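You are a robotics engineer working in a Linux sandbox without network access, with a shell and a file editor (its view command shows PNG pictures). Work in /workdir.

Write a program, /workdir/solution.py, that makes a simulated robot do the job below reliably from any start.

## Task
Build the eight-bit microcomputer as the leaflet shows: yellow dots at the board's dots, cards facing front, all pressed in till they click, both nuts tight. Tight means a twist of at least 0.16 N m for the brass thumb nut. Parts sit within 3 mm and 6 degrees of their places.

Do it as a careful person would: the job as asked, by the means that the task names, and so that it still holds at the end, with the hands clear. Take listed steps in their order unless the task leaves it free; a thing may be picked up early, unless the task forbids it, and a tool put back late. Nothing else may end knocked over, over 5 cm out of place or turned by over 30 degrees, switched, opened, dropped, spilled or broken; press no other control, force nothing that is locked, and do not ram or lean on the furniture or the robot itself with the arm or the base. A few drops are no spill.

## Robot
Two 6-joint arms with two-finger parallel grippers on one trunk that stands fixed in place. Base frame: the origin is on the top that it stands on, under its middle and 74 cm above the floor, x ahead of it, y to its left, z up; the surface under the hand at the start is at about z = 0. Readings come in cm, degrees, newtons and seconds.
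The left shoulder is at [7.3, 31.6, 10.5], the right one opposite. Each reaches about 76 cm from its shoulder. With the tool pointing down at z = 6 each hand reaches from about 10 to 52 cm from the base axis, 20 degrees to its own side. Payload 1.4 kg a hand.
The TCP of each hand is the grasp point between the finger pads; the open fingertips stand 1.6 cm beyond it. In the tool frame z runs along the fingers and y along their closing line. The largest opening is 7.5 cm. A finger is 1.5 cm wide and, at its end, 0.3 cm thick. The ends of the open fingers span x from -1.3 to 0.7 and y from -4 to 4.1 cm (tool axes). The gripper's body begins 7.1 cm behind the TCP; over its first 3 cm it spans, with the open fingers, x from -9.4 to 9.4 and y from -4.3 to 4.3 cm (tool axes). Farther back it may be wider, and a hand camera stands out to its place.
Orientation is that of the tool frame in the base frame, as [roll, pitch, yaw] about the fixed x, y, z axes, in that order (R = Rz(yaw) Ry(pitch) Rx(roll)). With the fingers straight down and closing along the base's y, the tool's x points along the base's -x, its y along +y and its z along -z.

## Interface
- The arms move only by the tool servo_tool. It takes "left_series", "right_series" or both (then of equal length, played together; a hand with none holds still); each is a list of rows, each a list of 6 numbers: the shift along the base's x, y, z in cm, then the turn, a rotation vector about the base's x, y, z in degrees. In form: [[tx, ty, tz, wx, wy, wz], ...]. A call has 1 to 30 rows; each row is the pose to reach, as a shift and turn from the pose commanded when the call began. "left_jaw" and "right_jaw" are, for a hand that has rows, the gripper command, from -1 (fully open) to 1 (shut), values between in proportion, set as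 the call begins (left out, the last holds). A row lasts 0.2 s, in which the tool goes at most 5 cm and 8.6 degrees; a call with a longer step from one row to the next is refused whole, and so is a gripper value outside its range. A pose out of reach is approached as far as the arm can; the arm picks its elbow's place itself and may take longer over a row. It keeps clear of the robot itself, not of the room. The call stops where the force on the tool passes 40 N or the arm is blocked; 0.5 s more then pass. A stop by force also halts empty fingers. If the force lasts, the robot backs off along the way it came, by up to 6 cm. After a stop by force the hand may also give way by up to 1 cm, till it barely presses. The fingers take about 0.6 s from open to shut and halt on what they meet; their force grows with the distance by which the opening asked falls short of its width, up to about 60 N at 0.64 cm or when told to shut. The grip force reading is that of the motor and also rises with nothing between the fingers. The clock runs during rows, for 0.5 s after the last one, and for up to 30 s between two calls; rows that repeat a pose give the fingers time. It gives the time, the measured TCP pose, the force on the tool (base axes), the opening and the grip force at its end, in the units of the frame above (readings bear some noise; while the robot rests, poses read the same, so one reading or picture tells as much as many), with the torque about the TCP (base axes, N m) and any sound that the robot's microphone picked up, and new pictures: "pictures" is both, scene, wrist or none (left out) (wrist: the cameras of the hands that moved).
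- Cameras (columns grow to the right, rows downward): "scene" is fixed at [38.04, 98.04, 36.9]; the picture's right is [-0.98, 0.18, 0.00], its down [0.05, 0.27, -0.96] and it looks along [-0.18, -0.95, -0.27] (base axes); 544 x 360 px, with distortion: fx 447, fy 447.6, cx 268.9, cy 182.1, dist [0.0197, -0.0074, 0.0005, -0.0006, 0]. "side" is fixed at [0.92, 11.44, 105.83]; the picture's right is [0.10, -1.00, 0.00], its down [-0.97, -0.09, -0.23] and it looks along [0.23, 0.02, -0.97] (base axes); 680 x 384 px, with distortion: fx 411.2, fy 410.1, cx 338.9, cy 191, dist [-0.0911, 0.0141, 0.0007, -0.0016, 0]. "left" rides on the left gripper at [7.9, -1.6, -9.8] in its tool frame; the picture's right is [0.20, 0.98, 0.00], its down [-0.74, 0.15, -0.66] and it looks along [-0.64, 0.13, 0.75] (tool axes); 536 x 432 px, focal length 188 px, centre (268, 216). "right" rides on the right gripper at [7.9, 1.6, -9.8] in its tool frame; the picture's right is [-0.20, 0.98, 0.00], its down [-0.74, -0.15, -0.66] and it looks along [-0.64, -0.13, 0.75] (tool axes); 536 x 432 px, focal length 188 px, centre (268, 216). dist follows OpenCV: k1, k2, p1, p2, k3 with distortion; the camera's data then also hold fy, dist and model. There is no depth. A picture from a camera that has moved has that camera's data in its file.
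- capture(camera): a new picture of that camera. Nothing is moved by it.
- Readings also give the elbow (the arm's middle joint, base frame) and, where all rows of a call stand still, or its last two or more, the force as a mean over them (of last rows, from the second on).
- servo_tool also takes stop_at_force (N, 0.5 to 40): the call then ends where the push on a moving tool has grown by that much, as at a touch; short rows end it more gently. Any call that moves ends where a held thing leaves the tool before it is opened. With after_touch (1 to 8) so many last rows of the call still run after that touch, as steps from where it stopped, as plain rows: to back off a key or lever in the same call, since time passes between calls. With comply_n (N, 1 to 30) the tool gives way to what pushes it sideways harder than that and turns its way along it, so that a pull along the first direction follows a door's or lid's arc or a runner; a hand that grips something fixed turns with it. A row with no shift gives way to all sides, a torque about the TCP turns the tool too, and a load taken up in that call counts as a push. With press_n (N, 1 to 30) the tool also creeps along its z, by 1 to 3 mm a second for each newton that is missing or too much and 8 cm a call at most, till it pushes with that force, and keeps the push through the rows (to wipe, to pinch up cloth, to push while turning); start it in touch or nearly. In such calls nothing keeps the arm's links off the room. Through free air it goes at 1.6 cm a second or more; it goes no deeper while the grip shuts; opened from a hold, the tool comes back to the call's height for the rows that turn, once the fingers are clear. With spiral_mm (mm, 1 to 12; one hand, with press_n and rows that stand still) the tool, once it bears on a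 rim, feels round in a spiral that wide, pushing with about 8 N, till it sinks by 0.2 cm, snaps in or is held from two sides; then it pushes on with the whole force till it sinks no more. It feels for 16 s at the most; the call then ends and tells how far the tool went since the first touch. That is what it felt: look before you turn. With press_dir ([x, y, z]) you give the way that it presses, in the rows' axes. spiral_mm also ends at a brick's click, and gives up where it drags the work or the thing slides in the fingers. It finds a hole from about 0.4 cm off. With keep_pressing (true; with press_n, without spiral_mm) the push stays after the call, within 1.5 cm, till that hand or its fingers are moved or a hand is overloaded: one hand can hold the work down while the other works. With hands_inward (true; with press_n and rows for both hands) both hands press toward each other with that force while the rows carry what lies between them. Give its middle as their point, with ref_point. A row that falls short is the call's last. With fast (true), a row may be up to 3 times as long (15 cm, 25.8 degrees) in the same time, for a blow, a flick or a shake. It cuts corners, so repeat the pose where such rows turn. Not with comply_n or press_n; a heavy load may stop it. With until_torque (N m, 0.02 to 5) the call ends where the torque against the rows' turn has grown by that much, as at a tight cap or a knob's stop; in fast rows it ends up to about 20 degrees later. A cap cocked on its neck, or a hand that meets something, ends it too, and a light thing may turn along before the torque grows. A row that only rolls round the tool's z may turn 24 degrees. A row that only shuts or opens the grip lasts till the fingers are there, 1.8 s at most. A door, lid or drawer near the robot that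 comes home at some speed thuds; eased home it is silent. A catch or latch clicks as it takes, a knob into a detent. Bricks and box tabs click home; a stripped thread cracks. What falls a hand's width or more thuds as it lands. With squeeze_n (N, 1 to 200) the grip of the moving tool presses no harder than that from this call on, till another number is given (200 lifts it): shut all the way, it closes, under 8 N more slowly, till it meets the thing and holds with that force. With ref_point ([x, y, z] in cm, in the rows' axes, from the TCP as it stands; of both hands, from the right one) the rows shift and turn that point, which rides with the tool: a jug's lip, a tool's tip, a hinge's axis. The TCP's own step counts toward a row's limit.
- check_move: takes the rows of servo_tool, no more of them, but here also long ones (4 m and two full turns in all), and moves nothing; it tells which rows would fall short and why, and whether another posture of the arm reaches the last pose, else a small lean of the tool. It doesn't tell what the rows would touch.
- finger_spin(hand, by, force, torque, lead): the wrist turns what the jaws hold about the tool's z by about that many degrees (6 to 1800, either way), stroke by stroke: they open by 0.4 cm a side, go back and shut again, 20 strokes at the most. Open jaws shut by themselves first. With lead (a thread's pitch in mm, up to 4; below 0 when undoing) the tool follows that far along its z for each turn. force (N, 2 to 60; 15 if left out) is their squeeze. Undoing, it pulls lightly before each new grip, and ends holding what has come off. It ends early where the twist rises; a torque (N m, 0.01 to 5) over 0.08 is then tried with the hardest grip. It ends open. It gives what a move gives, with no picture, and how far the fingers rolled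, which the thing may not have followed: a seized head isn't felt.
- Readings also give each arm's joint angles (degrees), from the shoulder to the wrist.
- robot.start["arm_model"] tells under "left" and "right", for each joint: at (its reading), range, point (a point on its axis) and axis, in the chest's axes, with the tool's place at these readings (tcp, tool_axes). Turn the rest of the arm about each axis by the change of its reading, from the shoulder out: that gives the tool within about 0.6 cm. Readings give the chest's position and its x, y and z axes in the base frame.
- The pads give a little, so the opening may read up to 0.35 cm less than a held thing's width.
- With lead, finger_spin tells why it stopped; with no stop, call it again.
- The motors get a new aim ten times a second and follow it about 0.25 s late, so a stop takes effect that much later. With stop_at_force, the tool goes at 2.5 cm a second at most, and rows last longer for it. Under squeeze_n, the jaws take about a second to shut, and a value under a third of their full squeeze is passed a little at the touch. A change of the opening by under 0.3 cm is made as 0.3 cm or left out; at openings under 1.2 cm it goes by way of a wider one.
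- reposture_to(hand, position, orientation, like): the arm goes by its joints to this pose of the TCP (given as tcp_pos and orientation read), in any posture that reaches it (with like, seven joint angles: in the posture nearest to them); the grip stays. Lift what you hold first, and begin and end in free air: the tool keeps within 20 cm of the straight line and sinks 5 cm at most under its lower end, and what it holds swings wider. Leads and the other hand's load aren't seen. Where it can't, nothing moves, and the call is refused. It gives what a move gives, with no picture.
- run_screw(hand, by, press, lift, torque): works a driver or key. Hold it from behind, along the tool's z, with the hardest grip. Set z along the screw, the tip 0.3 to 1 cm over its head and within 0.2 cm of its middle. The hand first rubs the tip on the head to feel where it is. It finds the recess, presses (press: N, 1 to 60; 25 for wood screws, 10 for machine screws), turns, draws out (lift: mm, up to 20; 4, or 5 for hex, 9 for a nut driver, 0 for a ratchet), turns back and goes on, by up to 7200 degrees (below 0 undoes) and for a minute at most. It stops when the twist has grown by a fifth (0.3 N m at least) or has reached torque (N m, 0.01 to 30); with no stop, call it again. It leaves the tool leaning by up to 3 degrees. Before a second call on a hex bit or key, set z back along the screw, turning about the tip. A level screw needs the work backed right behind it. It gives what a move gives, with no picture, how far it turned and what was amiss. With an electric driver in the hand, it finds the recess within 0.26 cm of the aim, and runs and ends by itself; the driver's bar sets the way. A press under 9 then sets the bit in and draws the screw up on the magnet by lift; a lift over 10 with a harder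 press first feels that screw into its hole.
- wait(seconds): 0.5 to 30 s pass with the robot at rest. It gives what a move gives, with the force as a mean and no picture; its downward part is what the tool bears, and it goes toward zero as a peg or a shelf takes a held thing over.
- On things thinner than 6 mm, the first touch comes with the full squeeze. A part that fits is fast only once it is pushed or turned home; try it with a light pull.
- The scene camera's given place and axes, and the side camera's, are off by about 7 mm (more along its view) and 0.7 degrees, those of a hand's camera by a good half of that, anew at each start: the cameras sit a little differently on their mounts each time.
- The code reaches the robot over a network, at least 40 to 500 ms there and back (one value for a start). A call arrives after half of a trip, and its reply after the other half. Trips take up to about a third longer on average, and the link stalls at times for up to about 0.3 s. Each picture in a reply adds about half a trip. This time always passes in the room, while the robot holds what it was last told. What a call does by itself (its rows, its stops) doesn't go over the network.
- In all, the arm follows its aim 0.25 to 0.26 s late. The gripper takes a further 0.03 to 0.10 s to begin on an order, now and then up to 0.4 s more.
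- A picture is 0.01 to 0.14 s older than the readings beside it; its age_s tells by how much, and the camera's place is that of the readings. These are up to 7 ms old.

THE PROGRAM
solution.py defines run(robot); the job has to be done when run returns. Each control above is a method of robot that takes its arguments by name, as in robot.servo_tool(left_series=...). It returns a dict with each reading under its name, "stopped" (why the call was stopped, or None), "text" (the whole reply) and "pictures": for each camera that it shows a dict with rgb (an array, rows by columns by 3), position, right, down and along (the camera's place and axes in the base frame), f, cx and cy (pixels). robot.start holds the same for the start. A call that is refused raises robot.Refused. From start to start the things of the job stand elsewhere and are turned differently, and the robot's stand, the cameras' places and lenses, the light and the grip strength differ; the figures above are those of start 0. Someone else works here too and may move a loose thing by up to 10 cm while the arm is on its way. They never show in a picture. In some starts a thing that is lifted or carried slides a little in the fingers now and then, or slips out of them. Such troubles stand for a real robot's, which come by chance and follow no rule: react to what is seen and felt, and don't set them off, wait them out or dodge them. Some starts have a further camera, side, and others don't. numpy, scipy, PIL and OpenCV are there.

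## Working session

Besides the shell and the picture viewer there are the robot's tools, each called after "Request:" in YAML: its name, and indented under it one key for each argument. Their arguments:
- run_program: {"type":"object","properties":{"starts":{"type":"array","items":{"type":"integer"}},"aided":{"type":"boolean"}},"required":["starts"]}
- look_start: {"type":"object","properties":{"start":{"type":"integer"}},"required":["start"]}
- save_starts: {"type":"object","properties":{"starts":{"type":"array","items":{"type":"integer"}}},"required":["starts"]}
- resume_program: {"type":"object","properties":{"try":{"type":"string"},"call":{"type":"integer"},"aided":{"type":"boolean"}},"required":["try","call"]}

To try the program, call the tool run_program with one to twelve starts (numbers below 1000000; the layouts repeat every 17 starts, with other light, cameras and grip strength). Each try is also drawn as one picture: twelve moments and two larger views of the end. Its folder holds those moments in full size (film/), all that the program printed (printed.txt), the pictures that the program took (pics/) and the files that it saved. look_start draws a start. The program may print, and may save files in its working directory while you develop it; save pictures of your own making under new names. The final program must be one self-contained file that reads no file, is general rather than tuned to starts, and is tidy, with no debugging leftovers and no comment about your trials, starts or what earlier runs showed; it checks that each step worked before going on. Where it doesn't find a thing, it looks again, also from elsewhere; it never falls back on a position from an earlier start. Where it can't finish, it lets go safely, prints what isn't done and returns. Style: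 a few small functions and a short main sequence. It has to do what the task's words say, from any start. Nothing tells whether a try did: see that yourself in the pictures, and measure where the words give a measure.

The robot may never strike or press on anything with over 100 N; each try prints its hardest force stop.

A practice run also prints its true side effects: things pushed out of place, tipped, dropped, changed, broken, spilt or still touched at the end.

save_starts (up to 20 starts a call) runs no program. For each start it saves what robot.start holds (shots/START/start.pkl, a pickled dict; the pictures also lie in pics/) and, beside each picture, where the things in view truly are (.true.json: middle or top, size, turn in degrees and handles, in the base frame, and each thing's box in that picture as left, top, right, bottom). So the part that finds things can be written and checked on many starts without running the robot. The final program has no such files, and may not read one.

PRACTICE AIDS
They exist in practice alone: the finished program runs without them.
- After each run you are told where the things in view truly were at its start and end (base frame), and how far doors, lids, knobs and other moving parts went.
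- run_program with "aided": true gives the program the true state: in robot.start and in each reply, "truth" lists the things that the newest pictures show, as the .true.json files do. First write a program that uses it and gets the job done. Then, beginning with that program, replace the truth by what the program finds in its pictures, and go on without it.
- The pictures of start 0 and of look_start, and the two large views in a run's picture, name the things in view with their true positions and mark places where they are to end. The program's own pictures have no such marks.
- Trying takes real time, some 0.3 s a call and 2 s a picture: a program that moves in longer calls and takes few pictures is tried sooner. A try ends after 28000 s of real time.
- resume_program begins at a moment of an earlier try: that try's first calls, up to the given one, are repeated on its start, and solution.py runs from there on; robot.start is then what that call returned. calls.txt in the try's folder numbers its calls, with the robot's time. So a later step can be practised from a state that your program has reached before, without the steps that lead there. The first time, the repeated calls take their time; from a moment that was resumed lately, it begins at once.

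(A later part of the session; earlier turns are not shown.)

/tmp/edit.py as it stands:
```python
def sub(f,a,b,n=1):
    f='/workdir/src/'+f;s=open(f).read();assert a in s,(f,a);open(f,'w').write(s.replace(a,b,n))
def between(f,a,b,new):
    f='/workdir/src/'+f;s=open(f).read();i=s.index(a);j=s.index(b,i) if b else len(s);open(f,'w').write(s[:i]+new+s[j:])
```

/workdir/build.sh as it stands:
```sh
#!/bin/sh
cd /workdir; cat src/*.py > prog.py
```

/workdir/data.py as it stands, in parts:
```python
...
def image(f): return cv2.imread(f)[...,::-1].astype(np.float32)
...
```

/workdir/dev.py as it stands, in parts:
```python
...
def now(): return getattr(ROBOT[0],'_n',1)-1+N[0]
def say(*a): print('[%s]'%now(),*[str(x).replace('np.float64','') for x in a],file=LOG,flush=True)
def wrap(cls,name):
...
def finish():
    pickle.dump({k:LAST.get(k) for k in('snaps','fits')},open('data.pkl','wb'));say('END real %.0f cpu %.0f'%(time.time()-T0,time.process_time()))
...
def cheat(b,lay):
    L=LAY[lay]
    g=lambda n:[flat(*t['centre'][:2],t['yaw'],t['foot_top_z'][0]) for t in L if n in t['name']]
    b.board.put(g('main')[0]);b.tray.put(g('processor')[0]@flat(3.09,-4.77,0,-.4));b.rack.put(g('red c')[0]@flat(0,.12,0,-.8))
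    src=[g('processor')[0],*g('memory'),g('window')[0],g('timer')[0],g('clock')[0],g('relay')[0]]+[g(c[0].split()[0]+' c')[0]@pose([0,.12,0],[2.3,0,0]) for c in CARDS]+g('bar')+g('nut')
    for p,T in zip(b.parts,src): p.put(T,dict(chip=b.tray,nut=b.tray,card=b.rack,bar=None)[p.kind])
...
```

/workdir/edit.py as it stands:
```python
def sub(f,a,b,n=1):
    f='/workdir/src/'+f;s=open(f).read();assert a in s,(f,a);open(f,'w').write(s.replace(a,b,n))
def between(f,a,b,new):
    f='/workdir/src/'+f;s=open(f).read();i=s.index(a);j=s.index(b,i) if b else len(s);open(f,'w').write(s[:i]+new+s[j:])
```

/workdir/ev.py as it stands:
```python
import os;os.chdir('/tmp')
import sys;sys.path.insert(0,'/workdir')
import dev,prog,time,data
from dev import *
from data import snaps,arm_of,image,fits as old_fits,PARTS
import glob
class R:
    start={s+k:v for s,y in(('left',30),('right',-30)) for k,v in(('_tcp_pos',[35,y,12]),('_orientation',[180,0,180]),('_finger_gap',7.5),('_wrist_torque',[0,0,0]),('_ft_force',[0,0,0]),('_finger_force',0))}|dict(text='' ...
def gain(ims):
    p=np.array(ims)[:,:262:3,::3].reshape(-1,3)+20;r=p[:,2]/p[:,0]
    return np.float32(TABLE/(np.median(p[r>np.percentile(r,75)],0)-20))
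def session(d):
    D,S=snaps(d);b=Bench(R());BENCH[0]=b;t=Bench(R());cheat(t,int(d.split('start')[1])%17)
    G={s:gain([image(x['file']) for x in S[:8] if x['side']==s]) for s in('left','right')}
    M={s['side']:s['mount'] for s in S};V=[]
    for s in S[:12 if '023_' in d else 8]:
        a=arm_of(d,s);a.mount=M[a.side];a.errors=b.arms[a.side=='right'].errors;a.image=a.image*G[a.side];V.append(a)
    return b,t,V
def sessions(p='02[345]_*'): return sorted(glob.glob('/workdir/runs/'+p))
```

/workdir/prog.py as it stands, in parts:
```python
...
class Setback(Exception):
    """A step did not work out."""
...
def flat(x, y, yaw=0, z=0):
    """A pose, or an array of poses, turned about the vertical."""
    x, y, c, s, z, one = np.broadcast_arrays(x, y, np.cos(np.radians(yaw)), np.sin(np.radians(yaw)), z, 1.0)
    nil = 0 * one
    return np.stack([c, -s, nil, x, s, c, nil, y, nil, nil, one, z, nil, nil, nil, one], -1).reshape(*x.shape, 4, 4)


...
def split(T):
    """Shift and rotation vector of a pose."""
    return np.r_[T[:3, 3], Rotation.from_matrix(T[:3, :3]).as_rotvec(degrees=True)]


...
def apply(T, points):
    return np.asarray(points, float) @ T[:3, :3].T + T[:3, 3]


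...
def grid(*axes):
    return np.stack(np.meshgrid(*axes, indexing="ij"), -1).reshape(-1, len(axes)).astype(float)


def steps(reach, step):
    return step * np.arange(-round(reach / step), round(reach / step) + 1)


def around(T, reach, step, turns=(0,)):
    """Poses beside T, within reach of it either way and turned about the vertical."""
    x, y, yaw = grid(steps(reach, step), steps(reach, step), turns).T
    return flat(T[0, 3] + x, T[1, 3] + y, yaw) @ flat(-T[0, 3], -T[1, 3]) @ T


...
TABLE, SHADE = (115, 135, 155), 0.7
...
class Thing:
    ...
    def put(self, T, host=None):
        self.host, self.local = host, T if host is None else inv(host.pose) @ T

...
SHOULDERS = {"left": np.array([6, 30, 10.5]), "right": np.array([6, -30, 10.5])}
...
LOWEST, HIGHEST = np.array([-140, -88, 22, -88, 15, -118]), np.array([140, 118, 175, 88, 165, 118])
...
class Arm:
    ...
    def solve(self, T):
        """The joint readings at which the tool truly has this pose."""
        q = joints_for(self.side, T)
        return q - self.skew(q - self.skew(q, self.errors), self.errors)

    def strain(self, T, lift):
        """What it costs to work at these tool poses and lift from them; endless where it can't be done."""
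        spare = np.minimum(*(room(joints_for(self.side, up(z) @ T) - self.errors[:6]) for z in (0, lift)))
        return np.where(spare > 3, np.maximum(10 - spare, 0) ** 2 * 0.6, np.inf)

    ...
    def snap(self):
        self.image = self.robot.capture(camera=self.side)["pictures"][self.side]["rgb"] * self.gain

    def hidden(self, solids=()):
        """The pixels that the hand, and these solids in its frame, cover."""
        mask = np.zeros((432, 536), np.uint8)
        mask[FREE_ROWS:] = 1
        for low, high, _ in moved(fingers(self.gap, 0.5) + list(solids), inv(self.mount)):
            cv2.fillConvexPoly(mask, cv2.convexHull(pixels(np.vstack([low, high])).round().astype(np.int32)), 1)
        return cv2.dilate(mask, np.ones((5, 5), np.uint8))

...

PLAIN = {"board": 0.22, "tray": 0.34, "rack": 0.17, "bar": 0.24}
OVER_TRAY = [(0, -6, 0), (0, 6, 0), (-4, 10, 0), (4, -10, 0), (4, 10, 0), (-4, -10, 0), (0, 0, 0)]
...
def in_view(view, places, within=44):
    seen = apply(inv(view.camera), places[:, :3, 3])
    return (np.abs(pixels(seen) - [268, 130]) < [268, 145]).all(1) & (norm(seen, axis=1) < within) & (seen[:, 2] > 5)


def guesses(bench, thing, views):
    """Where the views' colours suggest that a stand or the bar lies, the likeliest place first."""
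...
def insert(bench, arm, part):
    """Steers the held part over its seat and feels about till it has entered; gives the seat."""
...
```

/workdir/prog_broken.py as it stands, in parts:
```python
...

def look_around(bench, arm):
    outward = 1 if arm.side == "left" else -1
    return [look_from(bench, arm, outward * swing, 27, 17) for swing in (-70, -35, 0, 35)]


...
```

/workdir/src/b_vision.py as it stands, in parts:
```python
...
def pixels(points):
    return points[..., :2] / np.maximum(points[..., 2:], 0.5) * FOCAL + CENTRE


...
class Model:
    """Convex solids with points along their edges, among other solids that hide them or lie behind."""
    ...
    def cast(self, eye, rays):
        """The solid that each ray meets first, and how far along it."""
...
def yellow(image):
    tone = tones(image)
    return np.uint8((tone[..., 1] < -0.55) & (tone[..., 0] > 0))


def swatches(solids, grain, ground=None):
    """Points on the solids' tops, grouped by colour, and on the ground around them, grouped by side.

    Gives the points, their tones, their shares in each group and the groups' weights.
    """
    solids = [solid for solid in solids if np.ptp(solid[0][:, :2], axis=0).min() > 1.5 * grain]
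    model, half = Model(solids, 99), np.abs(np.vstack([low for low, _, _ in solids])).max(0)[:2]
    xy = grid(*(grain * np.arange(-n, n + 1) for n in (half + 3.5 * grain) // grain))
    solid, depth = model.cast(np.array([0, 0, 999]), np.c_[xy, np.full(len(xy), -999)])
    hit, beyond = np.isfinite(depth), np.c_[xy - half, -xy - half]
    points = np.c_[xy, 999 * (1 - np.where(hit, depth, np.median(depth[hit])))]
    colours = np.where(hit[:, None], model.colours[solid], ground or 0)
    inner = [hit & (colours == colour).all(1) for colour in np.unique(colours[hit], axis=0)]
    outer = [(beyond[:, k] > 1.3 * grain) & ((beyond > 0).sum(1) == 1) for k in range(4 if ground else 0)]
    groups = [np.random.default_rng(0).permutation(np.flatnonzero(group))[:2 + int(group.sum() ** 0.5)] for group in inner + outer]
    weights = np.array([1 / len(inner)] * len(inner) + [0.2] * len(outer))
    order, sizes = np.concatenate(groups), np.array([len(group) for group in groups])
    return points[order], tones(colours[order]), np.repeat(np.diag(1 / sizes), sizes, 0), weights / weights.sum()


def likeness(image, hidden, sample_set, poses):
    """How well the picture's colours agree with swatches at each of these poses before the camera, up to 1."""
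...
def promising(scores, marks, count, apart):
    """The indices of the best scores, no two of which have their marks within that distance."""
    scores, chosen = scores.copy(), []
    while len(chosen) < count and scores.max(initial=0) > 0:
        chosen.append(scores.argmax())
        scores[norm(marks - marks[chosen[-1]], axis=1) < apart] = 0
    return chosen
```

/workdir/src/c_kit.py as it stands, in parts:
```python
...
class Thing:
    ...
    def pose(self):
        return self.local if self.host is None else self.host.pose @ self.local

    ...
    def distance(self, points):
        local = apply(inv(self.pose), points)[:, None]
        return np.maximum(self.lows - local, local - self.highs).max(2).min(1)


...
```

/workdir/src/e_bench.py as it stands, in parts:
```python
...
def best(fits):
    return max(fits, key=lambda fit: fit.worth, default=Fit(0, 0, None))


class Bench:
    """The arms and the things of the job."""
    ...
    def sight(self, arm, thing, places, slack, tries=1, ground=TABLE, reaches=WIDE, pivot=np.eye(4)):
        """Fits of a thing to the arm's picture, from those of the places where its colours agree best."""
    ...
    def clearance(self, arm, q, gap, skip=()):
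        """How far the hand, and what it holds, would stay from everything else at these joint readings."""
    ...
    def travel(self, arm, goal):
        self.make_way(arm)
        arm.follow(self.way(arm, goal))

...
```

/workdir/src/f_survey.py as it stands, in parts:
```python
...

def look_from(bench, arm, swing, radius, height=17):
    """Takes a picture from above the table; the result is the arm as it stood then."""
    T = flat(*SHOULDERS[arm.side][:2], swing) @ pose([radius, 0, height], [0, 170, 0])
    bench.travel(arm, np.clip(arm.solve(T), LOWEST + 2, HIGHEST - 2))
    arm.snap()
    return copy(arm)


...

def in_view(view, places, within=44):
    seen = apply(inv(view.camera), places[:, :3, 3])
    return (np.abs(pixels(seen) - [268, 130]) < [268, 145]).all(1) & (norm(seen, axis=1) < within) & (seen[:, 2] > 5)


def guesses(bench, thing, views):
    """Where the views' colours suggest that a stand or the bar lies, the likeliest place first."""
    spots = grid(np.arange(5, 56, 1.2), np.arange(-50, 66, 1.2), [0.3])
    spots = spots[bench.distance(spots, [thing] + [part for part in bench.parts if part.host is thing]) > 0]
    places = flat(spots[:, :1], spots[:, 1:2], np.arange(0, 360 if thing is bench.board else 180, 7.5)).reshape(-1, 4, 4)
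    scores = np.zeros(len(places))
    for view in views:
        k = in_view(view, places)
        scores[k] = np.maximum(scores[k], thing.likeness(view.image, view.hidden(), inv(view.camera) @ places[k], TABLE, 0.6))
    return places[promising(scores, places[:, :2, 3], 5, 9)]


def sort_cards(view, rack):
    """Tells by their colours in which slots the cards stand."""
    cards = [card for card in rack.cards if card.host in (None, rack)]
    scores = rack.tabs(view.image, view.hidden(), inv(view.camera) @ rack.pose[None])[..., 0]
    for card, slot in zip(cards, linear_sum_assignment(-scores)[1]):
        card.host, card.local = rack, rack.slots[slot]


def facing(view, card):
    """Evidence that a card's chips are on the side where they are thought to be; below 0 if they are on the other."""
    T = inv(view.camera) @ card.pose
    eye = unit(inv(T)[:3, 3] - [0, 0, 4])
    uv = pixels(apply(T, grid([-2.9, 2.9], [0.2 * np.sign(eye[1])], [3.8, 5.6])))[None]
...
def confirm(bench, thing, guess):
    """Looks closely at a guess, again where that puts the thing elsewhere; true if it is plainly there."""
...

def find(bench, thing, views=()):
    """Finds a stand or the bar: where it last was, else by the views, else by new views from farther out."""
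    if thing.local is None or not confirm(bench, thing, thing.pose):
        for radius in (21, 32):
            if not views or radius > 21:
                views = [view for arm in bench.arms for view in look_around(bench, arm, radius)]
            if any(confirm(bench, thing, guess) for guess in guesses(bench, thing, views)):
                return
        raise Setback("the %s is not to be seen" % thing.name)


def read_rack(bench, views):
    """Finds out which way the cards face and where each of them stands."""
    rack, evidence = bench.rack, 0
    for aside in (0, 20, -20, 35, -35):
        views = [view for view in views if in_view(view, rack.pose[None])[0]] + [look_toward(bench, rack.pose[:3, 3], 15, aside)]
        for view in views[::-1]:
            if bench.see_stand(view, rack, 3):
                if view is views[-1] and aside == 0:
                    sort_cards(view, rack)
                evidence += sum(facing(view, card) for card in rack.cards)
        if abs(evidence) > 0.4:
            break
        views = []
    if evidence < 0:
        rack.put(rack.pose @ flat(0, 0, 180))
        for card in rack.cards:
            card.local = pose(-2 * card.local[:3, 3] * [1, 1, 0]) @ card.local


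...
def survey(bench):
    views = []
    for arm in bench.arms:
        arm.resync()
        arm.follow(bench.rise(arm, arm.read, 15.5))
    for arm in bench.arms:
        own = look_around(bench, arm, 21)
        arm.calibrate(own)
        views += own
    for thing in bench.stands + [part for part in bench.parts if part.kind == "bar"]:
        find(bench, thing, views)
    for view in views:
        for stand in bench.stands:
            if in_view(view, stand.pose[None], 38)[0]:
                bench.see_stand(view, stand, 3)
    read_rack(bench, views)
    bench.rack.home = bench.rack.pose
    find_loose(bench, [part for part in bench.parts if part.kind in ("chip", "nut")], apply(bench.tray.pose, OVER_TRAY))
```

View /tmp/m.png

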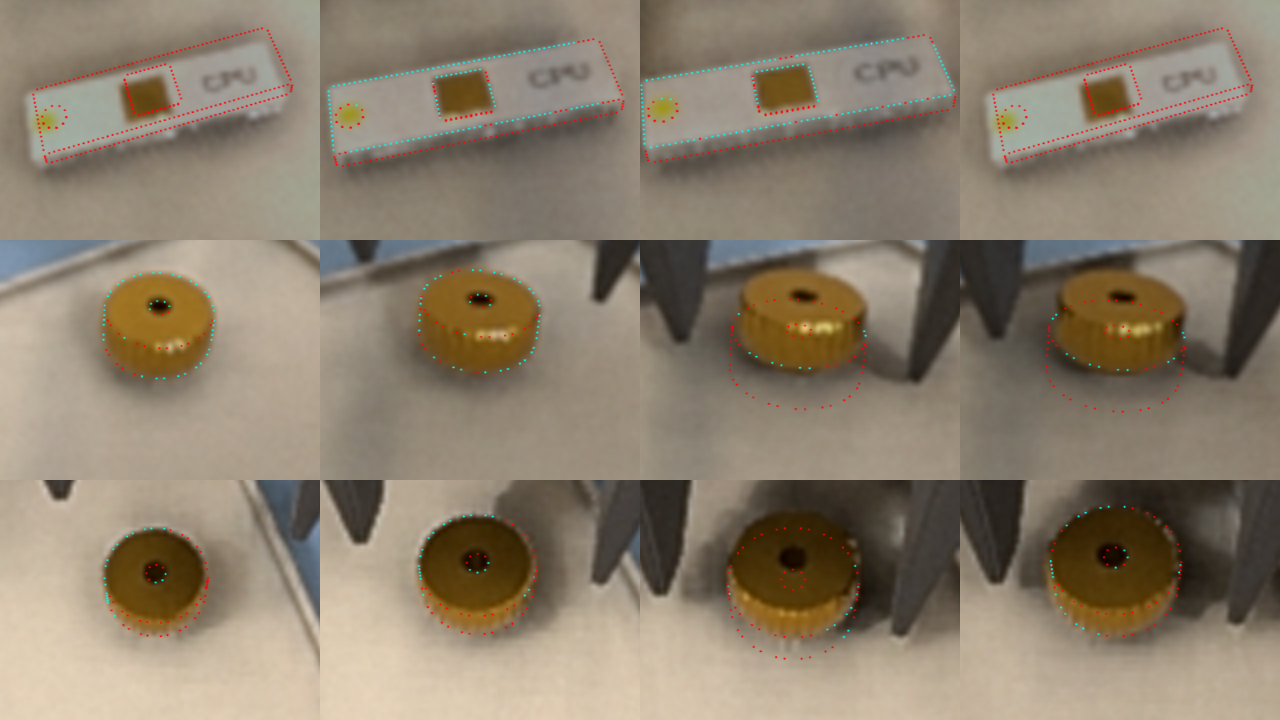

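```bash
cd /workdir && python - <<'E'
from edit import *
sub('b_vision.py','(tone[..., 0] > 0))','(tone[..., 0] > -0.2))')
between('b_vision.py','    model, half = Model(solids, 99)','    colours = np.where(hit','''    model, half = Model(solids, 99), np.abs(np.vstack([low for low, _, _ in solids])).max(0)[:2]
    middle = solids[0][1][0, 2] / 2
    xy = grid(*(grain * np.arange(-n, n + 1) for n in (half + middle + 3.2 * grain) // grain))
    solid, depth = model.cast(np.array([0, 0, 999]), np.c_[xy, np.full(len(xy), -999)])
    hit, beyond = np.isfinite(depth), np.c_[xy - half, -xy - half]
    points = np.c_[xy, np.where(hit, 999 * (1 - depth), middle)]
''')
sub('b_vision.py','(beyond[:, k] > 1.3 * grain)','(beyond[:, k] > middle + grain)')
E
./build.sh; export OMP_NUM_THREADS=1; (python t4.py 0 > /tmp/p0 2>&1 &  python t4.py 1 > /tmp/p1 2>&1; wait); cat /tmp/p0 /tmp/p1 | sort -k2,2 -s | grep -v "memo\|second\|timer\|window"
cat > t8.py <<'E'
from ev import *
for d in sessions()[int(sys.argv[1])::2]:
    b,t,V=session(d);s=''
    for th,tt in zip(b.stands+[b.parts[12]],t.stands+[t.parts[12]]):
        G=guesses(b,th,V[:8]);e=norm(G[:,:2,3]-tt.pose[:2,3],axis=1);k=np.argmax(e<7) if (e<7).any() else -1
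        s+=' %s %d (%.1f)'%(th.name,k,e[k]);th.put(tt.pose)
    print(d[-2:],s,flush=True)
E
(python t8.py 0 > /tmp/p0 2>&1 &  python t8.py 1 > /tmp/p1 2>&1; wait); cat /tmp/p0 /tmp/p1
```

```text
34 back nut   49/ 0 44/ 0 35/ 0
36 back nut   51/ 0 47/ 7 30/ 9 28/ 8
35 back nut   32/ 0 27/ 0 20/ 0
37 back nut   39/ 0 34/ 0 23/ 5
39 back nut   46/ 0 33/ 0 29/ 0 43/ 0 40/ 0 31/ 0 32/ 0
34 bar        46!/ 5 22!/ 4 31!/ 5 35!/ 5
36 bar        34!/ 4 35/ 3 28!/ 4
35 bar        34/ 4 27/ 7 24/10 20/ 6
37 bar        43/ 8 30/ 7 26!/ 8 25!/ 8
39 bar        38!/ 9 22!/10 28!/11 27!/10
34 clock      35/ 8 27/ 0 33/15 25/ 7
36 clock       0!/ 0
35 clock      20/ 0 14/ 0 11!/ 4 13/ 0
37 clock      33/ 0 29/ 0 26/ 0 23/ 0
39 clock      34/ 0 36/ 0 33/ 6 28/ 5
34 front nut  19/ 0 16/ 0 13!/ 0 18/ 0
36 front nut  28/ 0 28/ 0 18/ 0 25/ 0
35 front nut  44/ 0 35/ 0 27/ 0 29/ 0 27/ 0
37 front nut  41/ 0 31/ 0 24/ 0
39 front nut  51/ 0 45/ 0 39/ 0 39/ 0
34 processor  47/ 0 47/ 0 35/ 0
36 processor  41/ 0 44/ 0 37/ 0
38 processor  48/ 0 48/ 0 37/ 0
35 processor  31/ 0 32/ 0 29/ 0 27/ 0
37 processor  45/ 0 39/ 0 39/ 0 37/ 0
39 processor  26/ 0 34/ 0 30/ 0
34 relay      37/ 0 35/ 0 26/ 0
36 relay      40/ 0 40/ 0 29/ 0 31/ 0
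35 relay      26/ 0 26/ 0 25/ 0
37 relay      35/ 0 34/ 0 30/ 0 29/ 0
39 relay      47/ 0 44/ 0 33/ 0 33/ 0
17  board 0 (1.9) tray 0 (4.5) rack 0 (1.6) bar 0 (1.2)
20  board 0 (0.9) tray 0 (2.0) rack 0 (3.9) bar 0 (3.7)
23  board 0 (0.3) tray 0 (2.7) rack 0 (0.4) bar 0 (1.1)
25  board 0 (2.6) tray 1 (4.1) rack 0 (1.8) bar 0 (3.9)
29  board 0 (0.4) tray 0 (6.1) rack 0 (1.2) bar -1 (67.5)
34  board 0 (1.9) tray 0 (3.3) rack 0 (1.6) bar 0 (1.2)
36  board 0 (0.8) tray 0 (3.3) rack 0 (1.2) bar -1 (67.7)
38  board 0 (1.1) tray 0 (2.1) rack 0 (1.6) bar 0 (1.8)
51  board 0 (1.9) tray 0 (3.9) rack 0 (1.6) bar 0 (1.2)
53  board 0 (0.8) tray 0 (3.3) rack 0 (4.9) bar -1 (22.8)
19  board 0 (0.8) tray 0 (3.3) rack 0 (1.2) bar -1 (67.7)
22  board 0 (0.6) tray 0 (0.3) rack 0 (1.7) bar -1 (31.4)
24  board 0 (0.8) tray 0 (4.8) rack 0 (0.5) bar 0 (2.9)
26  board 0 (1.7) tray 0 (5.5) rack 0 (0.8) bar 0 (1.3)
30  board 0 (1.1) tray 0 (2.3) rack 0 (2.4) bar 0 (1.5)
35  board 0 (0.5) tray 0 (2.0) rack 0 (0.6) bar 0 (2.7)
37  board 0 (1.8) tray 0 (2.0) rack 0 (4.4) bar -1 (50.3)
39  board 0 (0.6) tray 0 (2.0) rack 0 (1.7) bar 0 (6.8)
52  board 0 (2.2) tray 0 (2.0) rack 0 (0.6) bar 0 (1.6)
54  board 0 (1.8) tray 0 (2.0) rack 0 (1.4) bar 0 (4.9)
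```

```bash
cd /workdir && cat > t9.py <<'E'
from ev import *
ims=[]
for d in [d for d in sessions() if d[-2:] in('29','36','22','37')]:
    b,t,V=session(d);bar=b.parts[12];T=t.parts[12].pose
    for th,tt in zip(b.stands,t.stands): th.put(tt.pose)
    G=guesses(b,bar,V[:8]);print(d[-2:],'bar',split(T)[[0,1,5]],'guesses',[tuple(g[:2,3].round()) for g in G])
    sc=lambda P:[(bar.likeness(v.image,v.hidden(),inv(v.camera)@P[in_view(v,P)],TABLE,.6).max(initial=0)) for v in V[:8]]
    s=sc(around(T,4,1.2,steps(7.5,7.5)));print('  true',np.array(s),'false',max(sc(G)))
    for k in np.argsort([norm(pixels(apply(inv(v.camera),T[:3,3]))-[268,130]) for v in V[:8]])[:2]:
        v=V[k];im=v.image.clip(0,255).astype(np.uint8)[...,::-1].copy()
        cv2.polylines(im,[pixels(apply(inv(v.camera)@T,bar.solids[0][1])).astype(np.int32)],True,(0,0,255));ims.append(im[:330][::-1,::-1])
cv2.imwrite('/tmp/m.png',cv2.resize(np.vstack([np.hstack(ims[:4]),np.hstack(ims[4:])]),None,fx=.75,fy=.75,interpolation=cv2.INTER_AREA))
E
python t9.py | sed 's/np.float64//g'
```

```text
22 bar [ 29.8  30.4 -88. ] guesses [((46.0), (-7.0)), ((37.0), (33.0)), ((49.0), (28.0)), ((55.0), (-42.0)), ((27.0), (-1.0))]
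  true [0.   0.   0.   0.   0.   0.68 0.6  0.43] false 0.7137002597199394
29 bar [  15.6   21.1 -177. ] guesses [((53.0), (-31.0)), ((51.0), (5.0)), ((53.0), (-19.0)), ((53.0), (-6.0)), ((43.0), (-40.0))]
  true [0.5  0.   0.   0.   0.34 0.   0.   0.  ] false 0.6265663726090926
36 bar [  16.8   19.6 -174. ] guesses [((52.0), (-1.0)), ((18.0), (11.0)), ((49.0), (32.0)), ((23.0), (-2.0)), ((25.0), (-48.0))]
  true [0.64 0.44 0.   0.   0.27 0.21 0.   0.  ] false 0.6809531087227847
37 bar [ 28.9  24.8 -94. ] guesses [((37.0), (24.0)), ((55.0), (-12.0)), ((53.0), (14.0)), ((22.0), (-19.0)), ((52.0), (-20.0))]
  true [0.   0.   0.   0.   0.29 0.63 0.51 0.  ] false 0.8136355178071808
```

View /tmp/m.png

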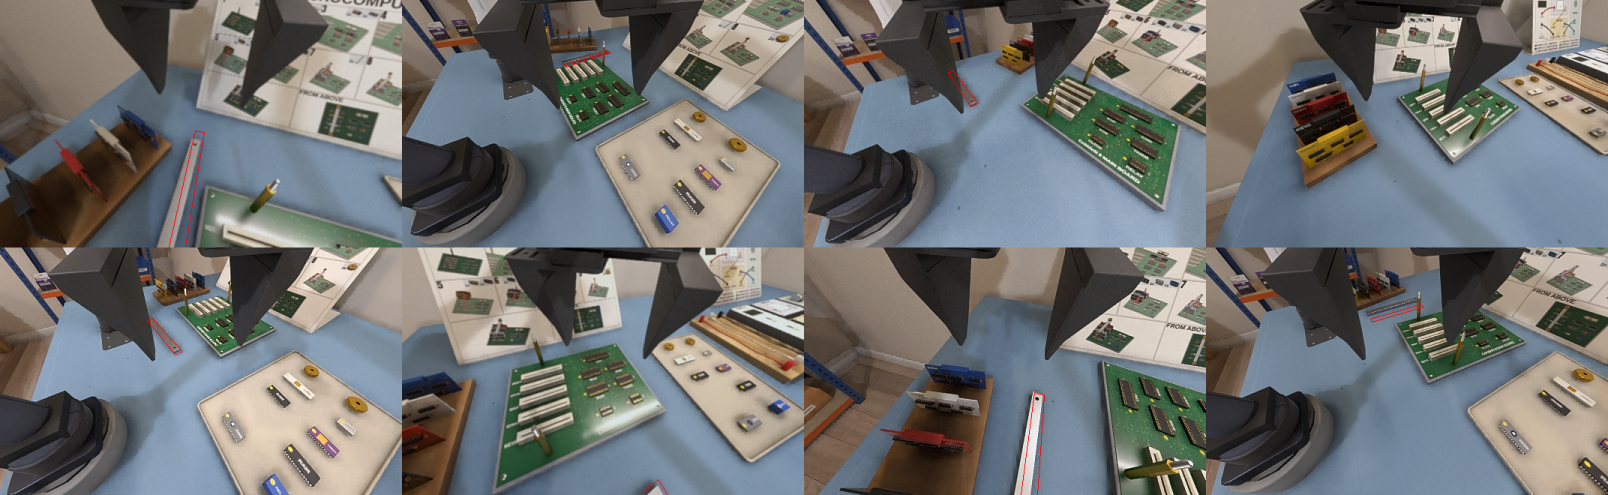

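```bash
cd /workdir && python - <<'E'
from edit import *
between('f_survey.py','def look_from(','def in_view(','''def look_from(bench, arm, T):
    """Takes a picture with the tool at T; the result is the arm as it stood then."""
    bench.travel(arm, np.clip(arm.solve(T), LOWEST + 2, HIGHEST - 2))
    arm.snap()
    return copy(arm)


def look_around(bench, arm):
    return [look_from(bench, arm, flat(*SHOULDERS[arm.side][:2], swing * np.sign(SHOULDERS[arm.side][1])) @ pose([21, 0, 17], [0, 170, 0]))
            for swing in (-75, -40, -5, 30)]


def look_toward(bench, point, height=17, aside=0):
    """Takes a picture with the nearer arm that has a point in the middle of its free rows."""
    arm = min(bench.arms, key=lambda arm: norm(point[:2] - SHOULDERS[arm.side][:2]))
    x, y = point[:2] - SHOULDERS[arm.side][:2]
    stances = grid(np.arange(19, 39, 1.5), [height, height - 4], range(165, 201, 5))
    tools = flat(*SHOULDERS[arm.side][:2], np.degrees(np.arctan2(y, x)) + aside) @ [
        pose([radius, 0, z], [0, pitch, 0]) for radius, z, pitch in stances]
    rows = pixels(inv(tools @ arm.mount)[:, :3] @ [*point, 1])[:, 1]
    costs = np.abs(rows - 125) + 5 * (height - stances[:, 1]) + 0.5 * np.abs(stances[:, 2] - 170) + 0.2 * arm.strain(tools, 0)
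    for T in tools[np.argsort(costs)]:
        if bench.clearance(arm, arm.solve(T), arm.gap) > 1.5:
            return look_from(bench, arm, T)
    raise Setback("the %s arm finds no place to look from" % arm.side)


''')
between('f_survey.py','def guesses(','def sort_cards','''def guesses(bench, thing, views):
    """Where the views suggest that a stand or the bar lies, the likeliest place first."""
    spots = grid(np.arange(5, 56, 1.2), np.arange(-50, 66, 1.2), [0.3])
    spots = spots[bench.distance(spots, [thing] + [part for part in bench.parts if part.host is thing]) > 0]
    places = flat(spots[:, :1], spots[:, 1:2], np.arange(0, 360 if thing is bench.board else 180, 7.5)).reshape(-1, 4, 4)
    scores = np.zeros(len(places))
    for view in views:
        seen = np.flatnonzero(in_view(view, places))
        alike = thing.likeness(view.image, view.hidden(), inv(view.camera) @ places[seen], TABLE, 0.6)
        if thing not in bench.stands:
            alike = by_edges(bench, view, thing, places[seen], alike)
        scores[seen] = np.maximum(scores[seen], alike)
    return places[promising(scores, places[:, :2, 3], 3, 9)]


def by_edges(bench, view, thing, places, alike):
    """Colour alone does not tell the bar from other pale strips, so the best places are rated by their edges too."""
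    scores = np.zeros(len(places))
    for k in promising(alike, places[:, :2, 3], 20, 2.5):
        scores[k] = best(bench.sight(view, thing, places[k:k + 1], (2, 2, 0.5, 1, 1, 5))).worth
    return scores


''')
between('f_survey.py','def find(','def read_rack','''def find(bench, thing, views=()):
    """Finds a stand or the bar: where it last was, else by these views, else by new ones along the table."""
    if thing.local is None or not confirm(bench, thing, thing.pose):
        for x in (None, 15, 29, 43):
            if x:
                views = [look_toward(bench, np.array([x, y, 0])) for y in range(48, -49, -16)]
            if any(confirm(bench, thing, guess) for guess in guesses(bench, thing, views)):
                return
        raise Setback("the %s is not to be seen" % thing.name)


''')
sub('f_survey.py','look_around(bench, arm, 21)','look_around(bench, arm)')
E
./build.sh; export OMP_NUM_THREADS=1; cat > t8.py <<'E'
from ev import *
W=[]
old=prog.by_edges
def spy(*a):
    r=old(*a);W.extend((r[k],a[3][k]) for k in np.flatnonzero(r));return r
prog.by_edges=spy
for d in sessions()[int(sys.argv[1])::2]:
    b,t,V=session(d);s='';W.clear()
    for th,tt in zip(b.stands,t.stands): th.put(tt.pose)
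    t0=time.time();T=t.parts[12].pose
    G=guesses(b,b.parts[12],V[:8]);e=norm(G[:,:2,3]-T[:2,3],axis=1);k=np.argmax(e<7) if (e<7).any() else -1
    print(d[-2:],k,'(%.1f)'%e[k],'true %.2f false %.2f'%tuple(max([w for w,P in W if (norm(P[:2,3]-T[:2,3])<9)==tr],default=0) for tr in (1,0)),'%.1fs'%(time.time()-t0),flush=True)
E
(python t8.py 0 > /tmp/p0 2>&1 &  python t8.py 1 > /tmp/p1 2>&1; wait); cat /tmp/p0 /tmp/p1
cat > t10.py <<'E'
from ev import *
b=Bench(R());cheat(b,12)
def lf(b,a,T): print(a.side,split(T)[:3],'pitch %.0f'%np.degrees(np.arccos(T[2,2])),a.solve(T).round(),pixels(apply(inv(T@a.mount),P)).round())
prog.look_from=lf
for h in (17,12):
  for P in ([15,16,0],[15,32,0],[15.6,21,0],[25,10,0],[35,0,0],[45,0,0]): P=np.array(P);print(P,h,end=' ');prog.look_toward(b,P,h)
E
python t10.py
```

```text
17 0 (1.2) true 0.51 false 0.20 8.5s
20 0 (2.6) true 0.44 false 0.22 8.0s
23 0 (1.9) true 0.50 false 0.22 8.2s
25 0 (1.0) true 0.36 false 0.20 7.9s
29 2 (6.5) true 0.18 false 0.20 8.2s
34 0 (1.2) true 0.54 false 0.21 9.4s
36 0 (1.2) true 0.42 false 0.22 8.7s
38 0 (1.8) true 0.50 false 0.20 8.5s
51 0 (1.2) true 0.53 false 0.22 8.6s
53 0 (2.4) true 0.34 false 0.23 9.1s
19 0 (1.2) true 0.36 false 0.19 8.4s
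22 0 (2.3) true 0.38 false 0.23 7.8s
24 0 (1.3) true 0.40 false 0.22 7.8s
26 0 (1.3) true 0.51 false 0.21 7.7s
30 0 (2.0) true 0.37 false 0.19 8.0s
35 0 (0.5) true 0.32 false 0.23 8.5s
37 0 (3.7) true 0.42 false 0.24 8.8s
39 0 (1.4) true 0.44 false 0.23 8.3s
52 0 (1.6) true 0.31 false 0.22 8.2s
54 0 (1.4) true 0.49 false 0.23 9.2s
[15 16  0] 17 left [16.27 14.02 13.  ] pitch 180 [-57.  -8. 111.  77.  90.   0.] [272. 121.]
[15 32  0] 17 left [24.55 34.12 13.  ] pitch 170 [ 13.   1. 105.  84.  90.  -0.] [283.  64.]
[15.6 21.   0. ] 17 left [19.86 17.01 13.  ] pitch 170 [-43.   1. 105.  84.  90.   0.] [274. 108.]
[25 10  0] 17 left [23.22 11.88 17.  ] pitch 170 [-46.  -4.  97.  77.  90.  -0.] [268. 128.]
[35  0  0] 17 left [32.76  2.32 17.  ] pitch 165 [-46.  23.  66.  76.  90.   0.] [270. 121.]
[45  0  0] 17 left [36.52  6.53 17.  ] pitch 165 [-38.  23.  66.  76.  90.  -0.] [260. 164.]
[15 16  0] 12 left [16.27 14.02 12.  ] pitch 180 [-57.  -8. 113.  75.  90.   0.] [272. 123.]
[15 32  0] 12 left [24.55 34.12 12.  ] pitch 170 [ 13.   1. 108.  82.  90.  -0.] [284.  62.]
[15.6 21.   0. ] 12 left [19.86 17.01 12.  ] pitch 170 [-43.   1. 108.  82.  90.   0.] [275. 108.]
[25 10  0] 12 left [25.28  9.7  12.  ] pitch 170 [-46.   2. 103.  65.  90.  -0.] [272. 123.]
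[35  0  0] 12 left [30.67  4.48 12.  ] pitch 170 [-46.  19.  83.  68.  90.  -0.] [262. 172.]
[45  0  0] 12 left [36.52  6.53 12.  ] pitch 165 [-38.  21.  80.  64.  90.  -0.] [258. 186.]
```

```bash
cd /workdir && python - <<'E'
from edit import *
sub('f_survey.py','"bar": 0.24}','"bar": 0.29}')
E
./build.sh; cat > solution.py <<'E'
import sys; sys.path.insert(0,'/workdir')
from dev import *
def run(robot):
  try: prog.run(robot)
  except Exception: say(traceback.format_exc());print('crash')
  finally: finish()
E
cp prog.py prog_028.py
```

```text
(no output)
```

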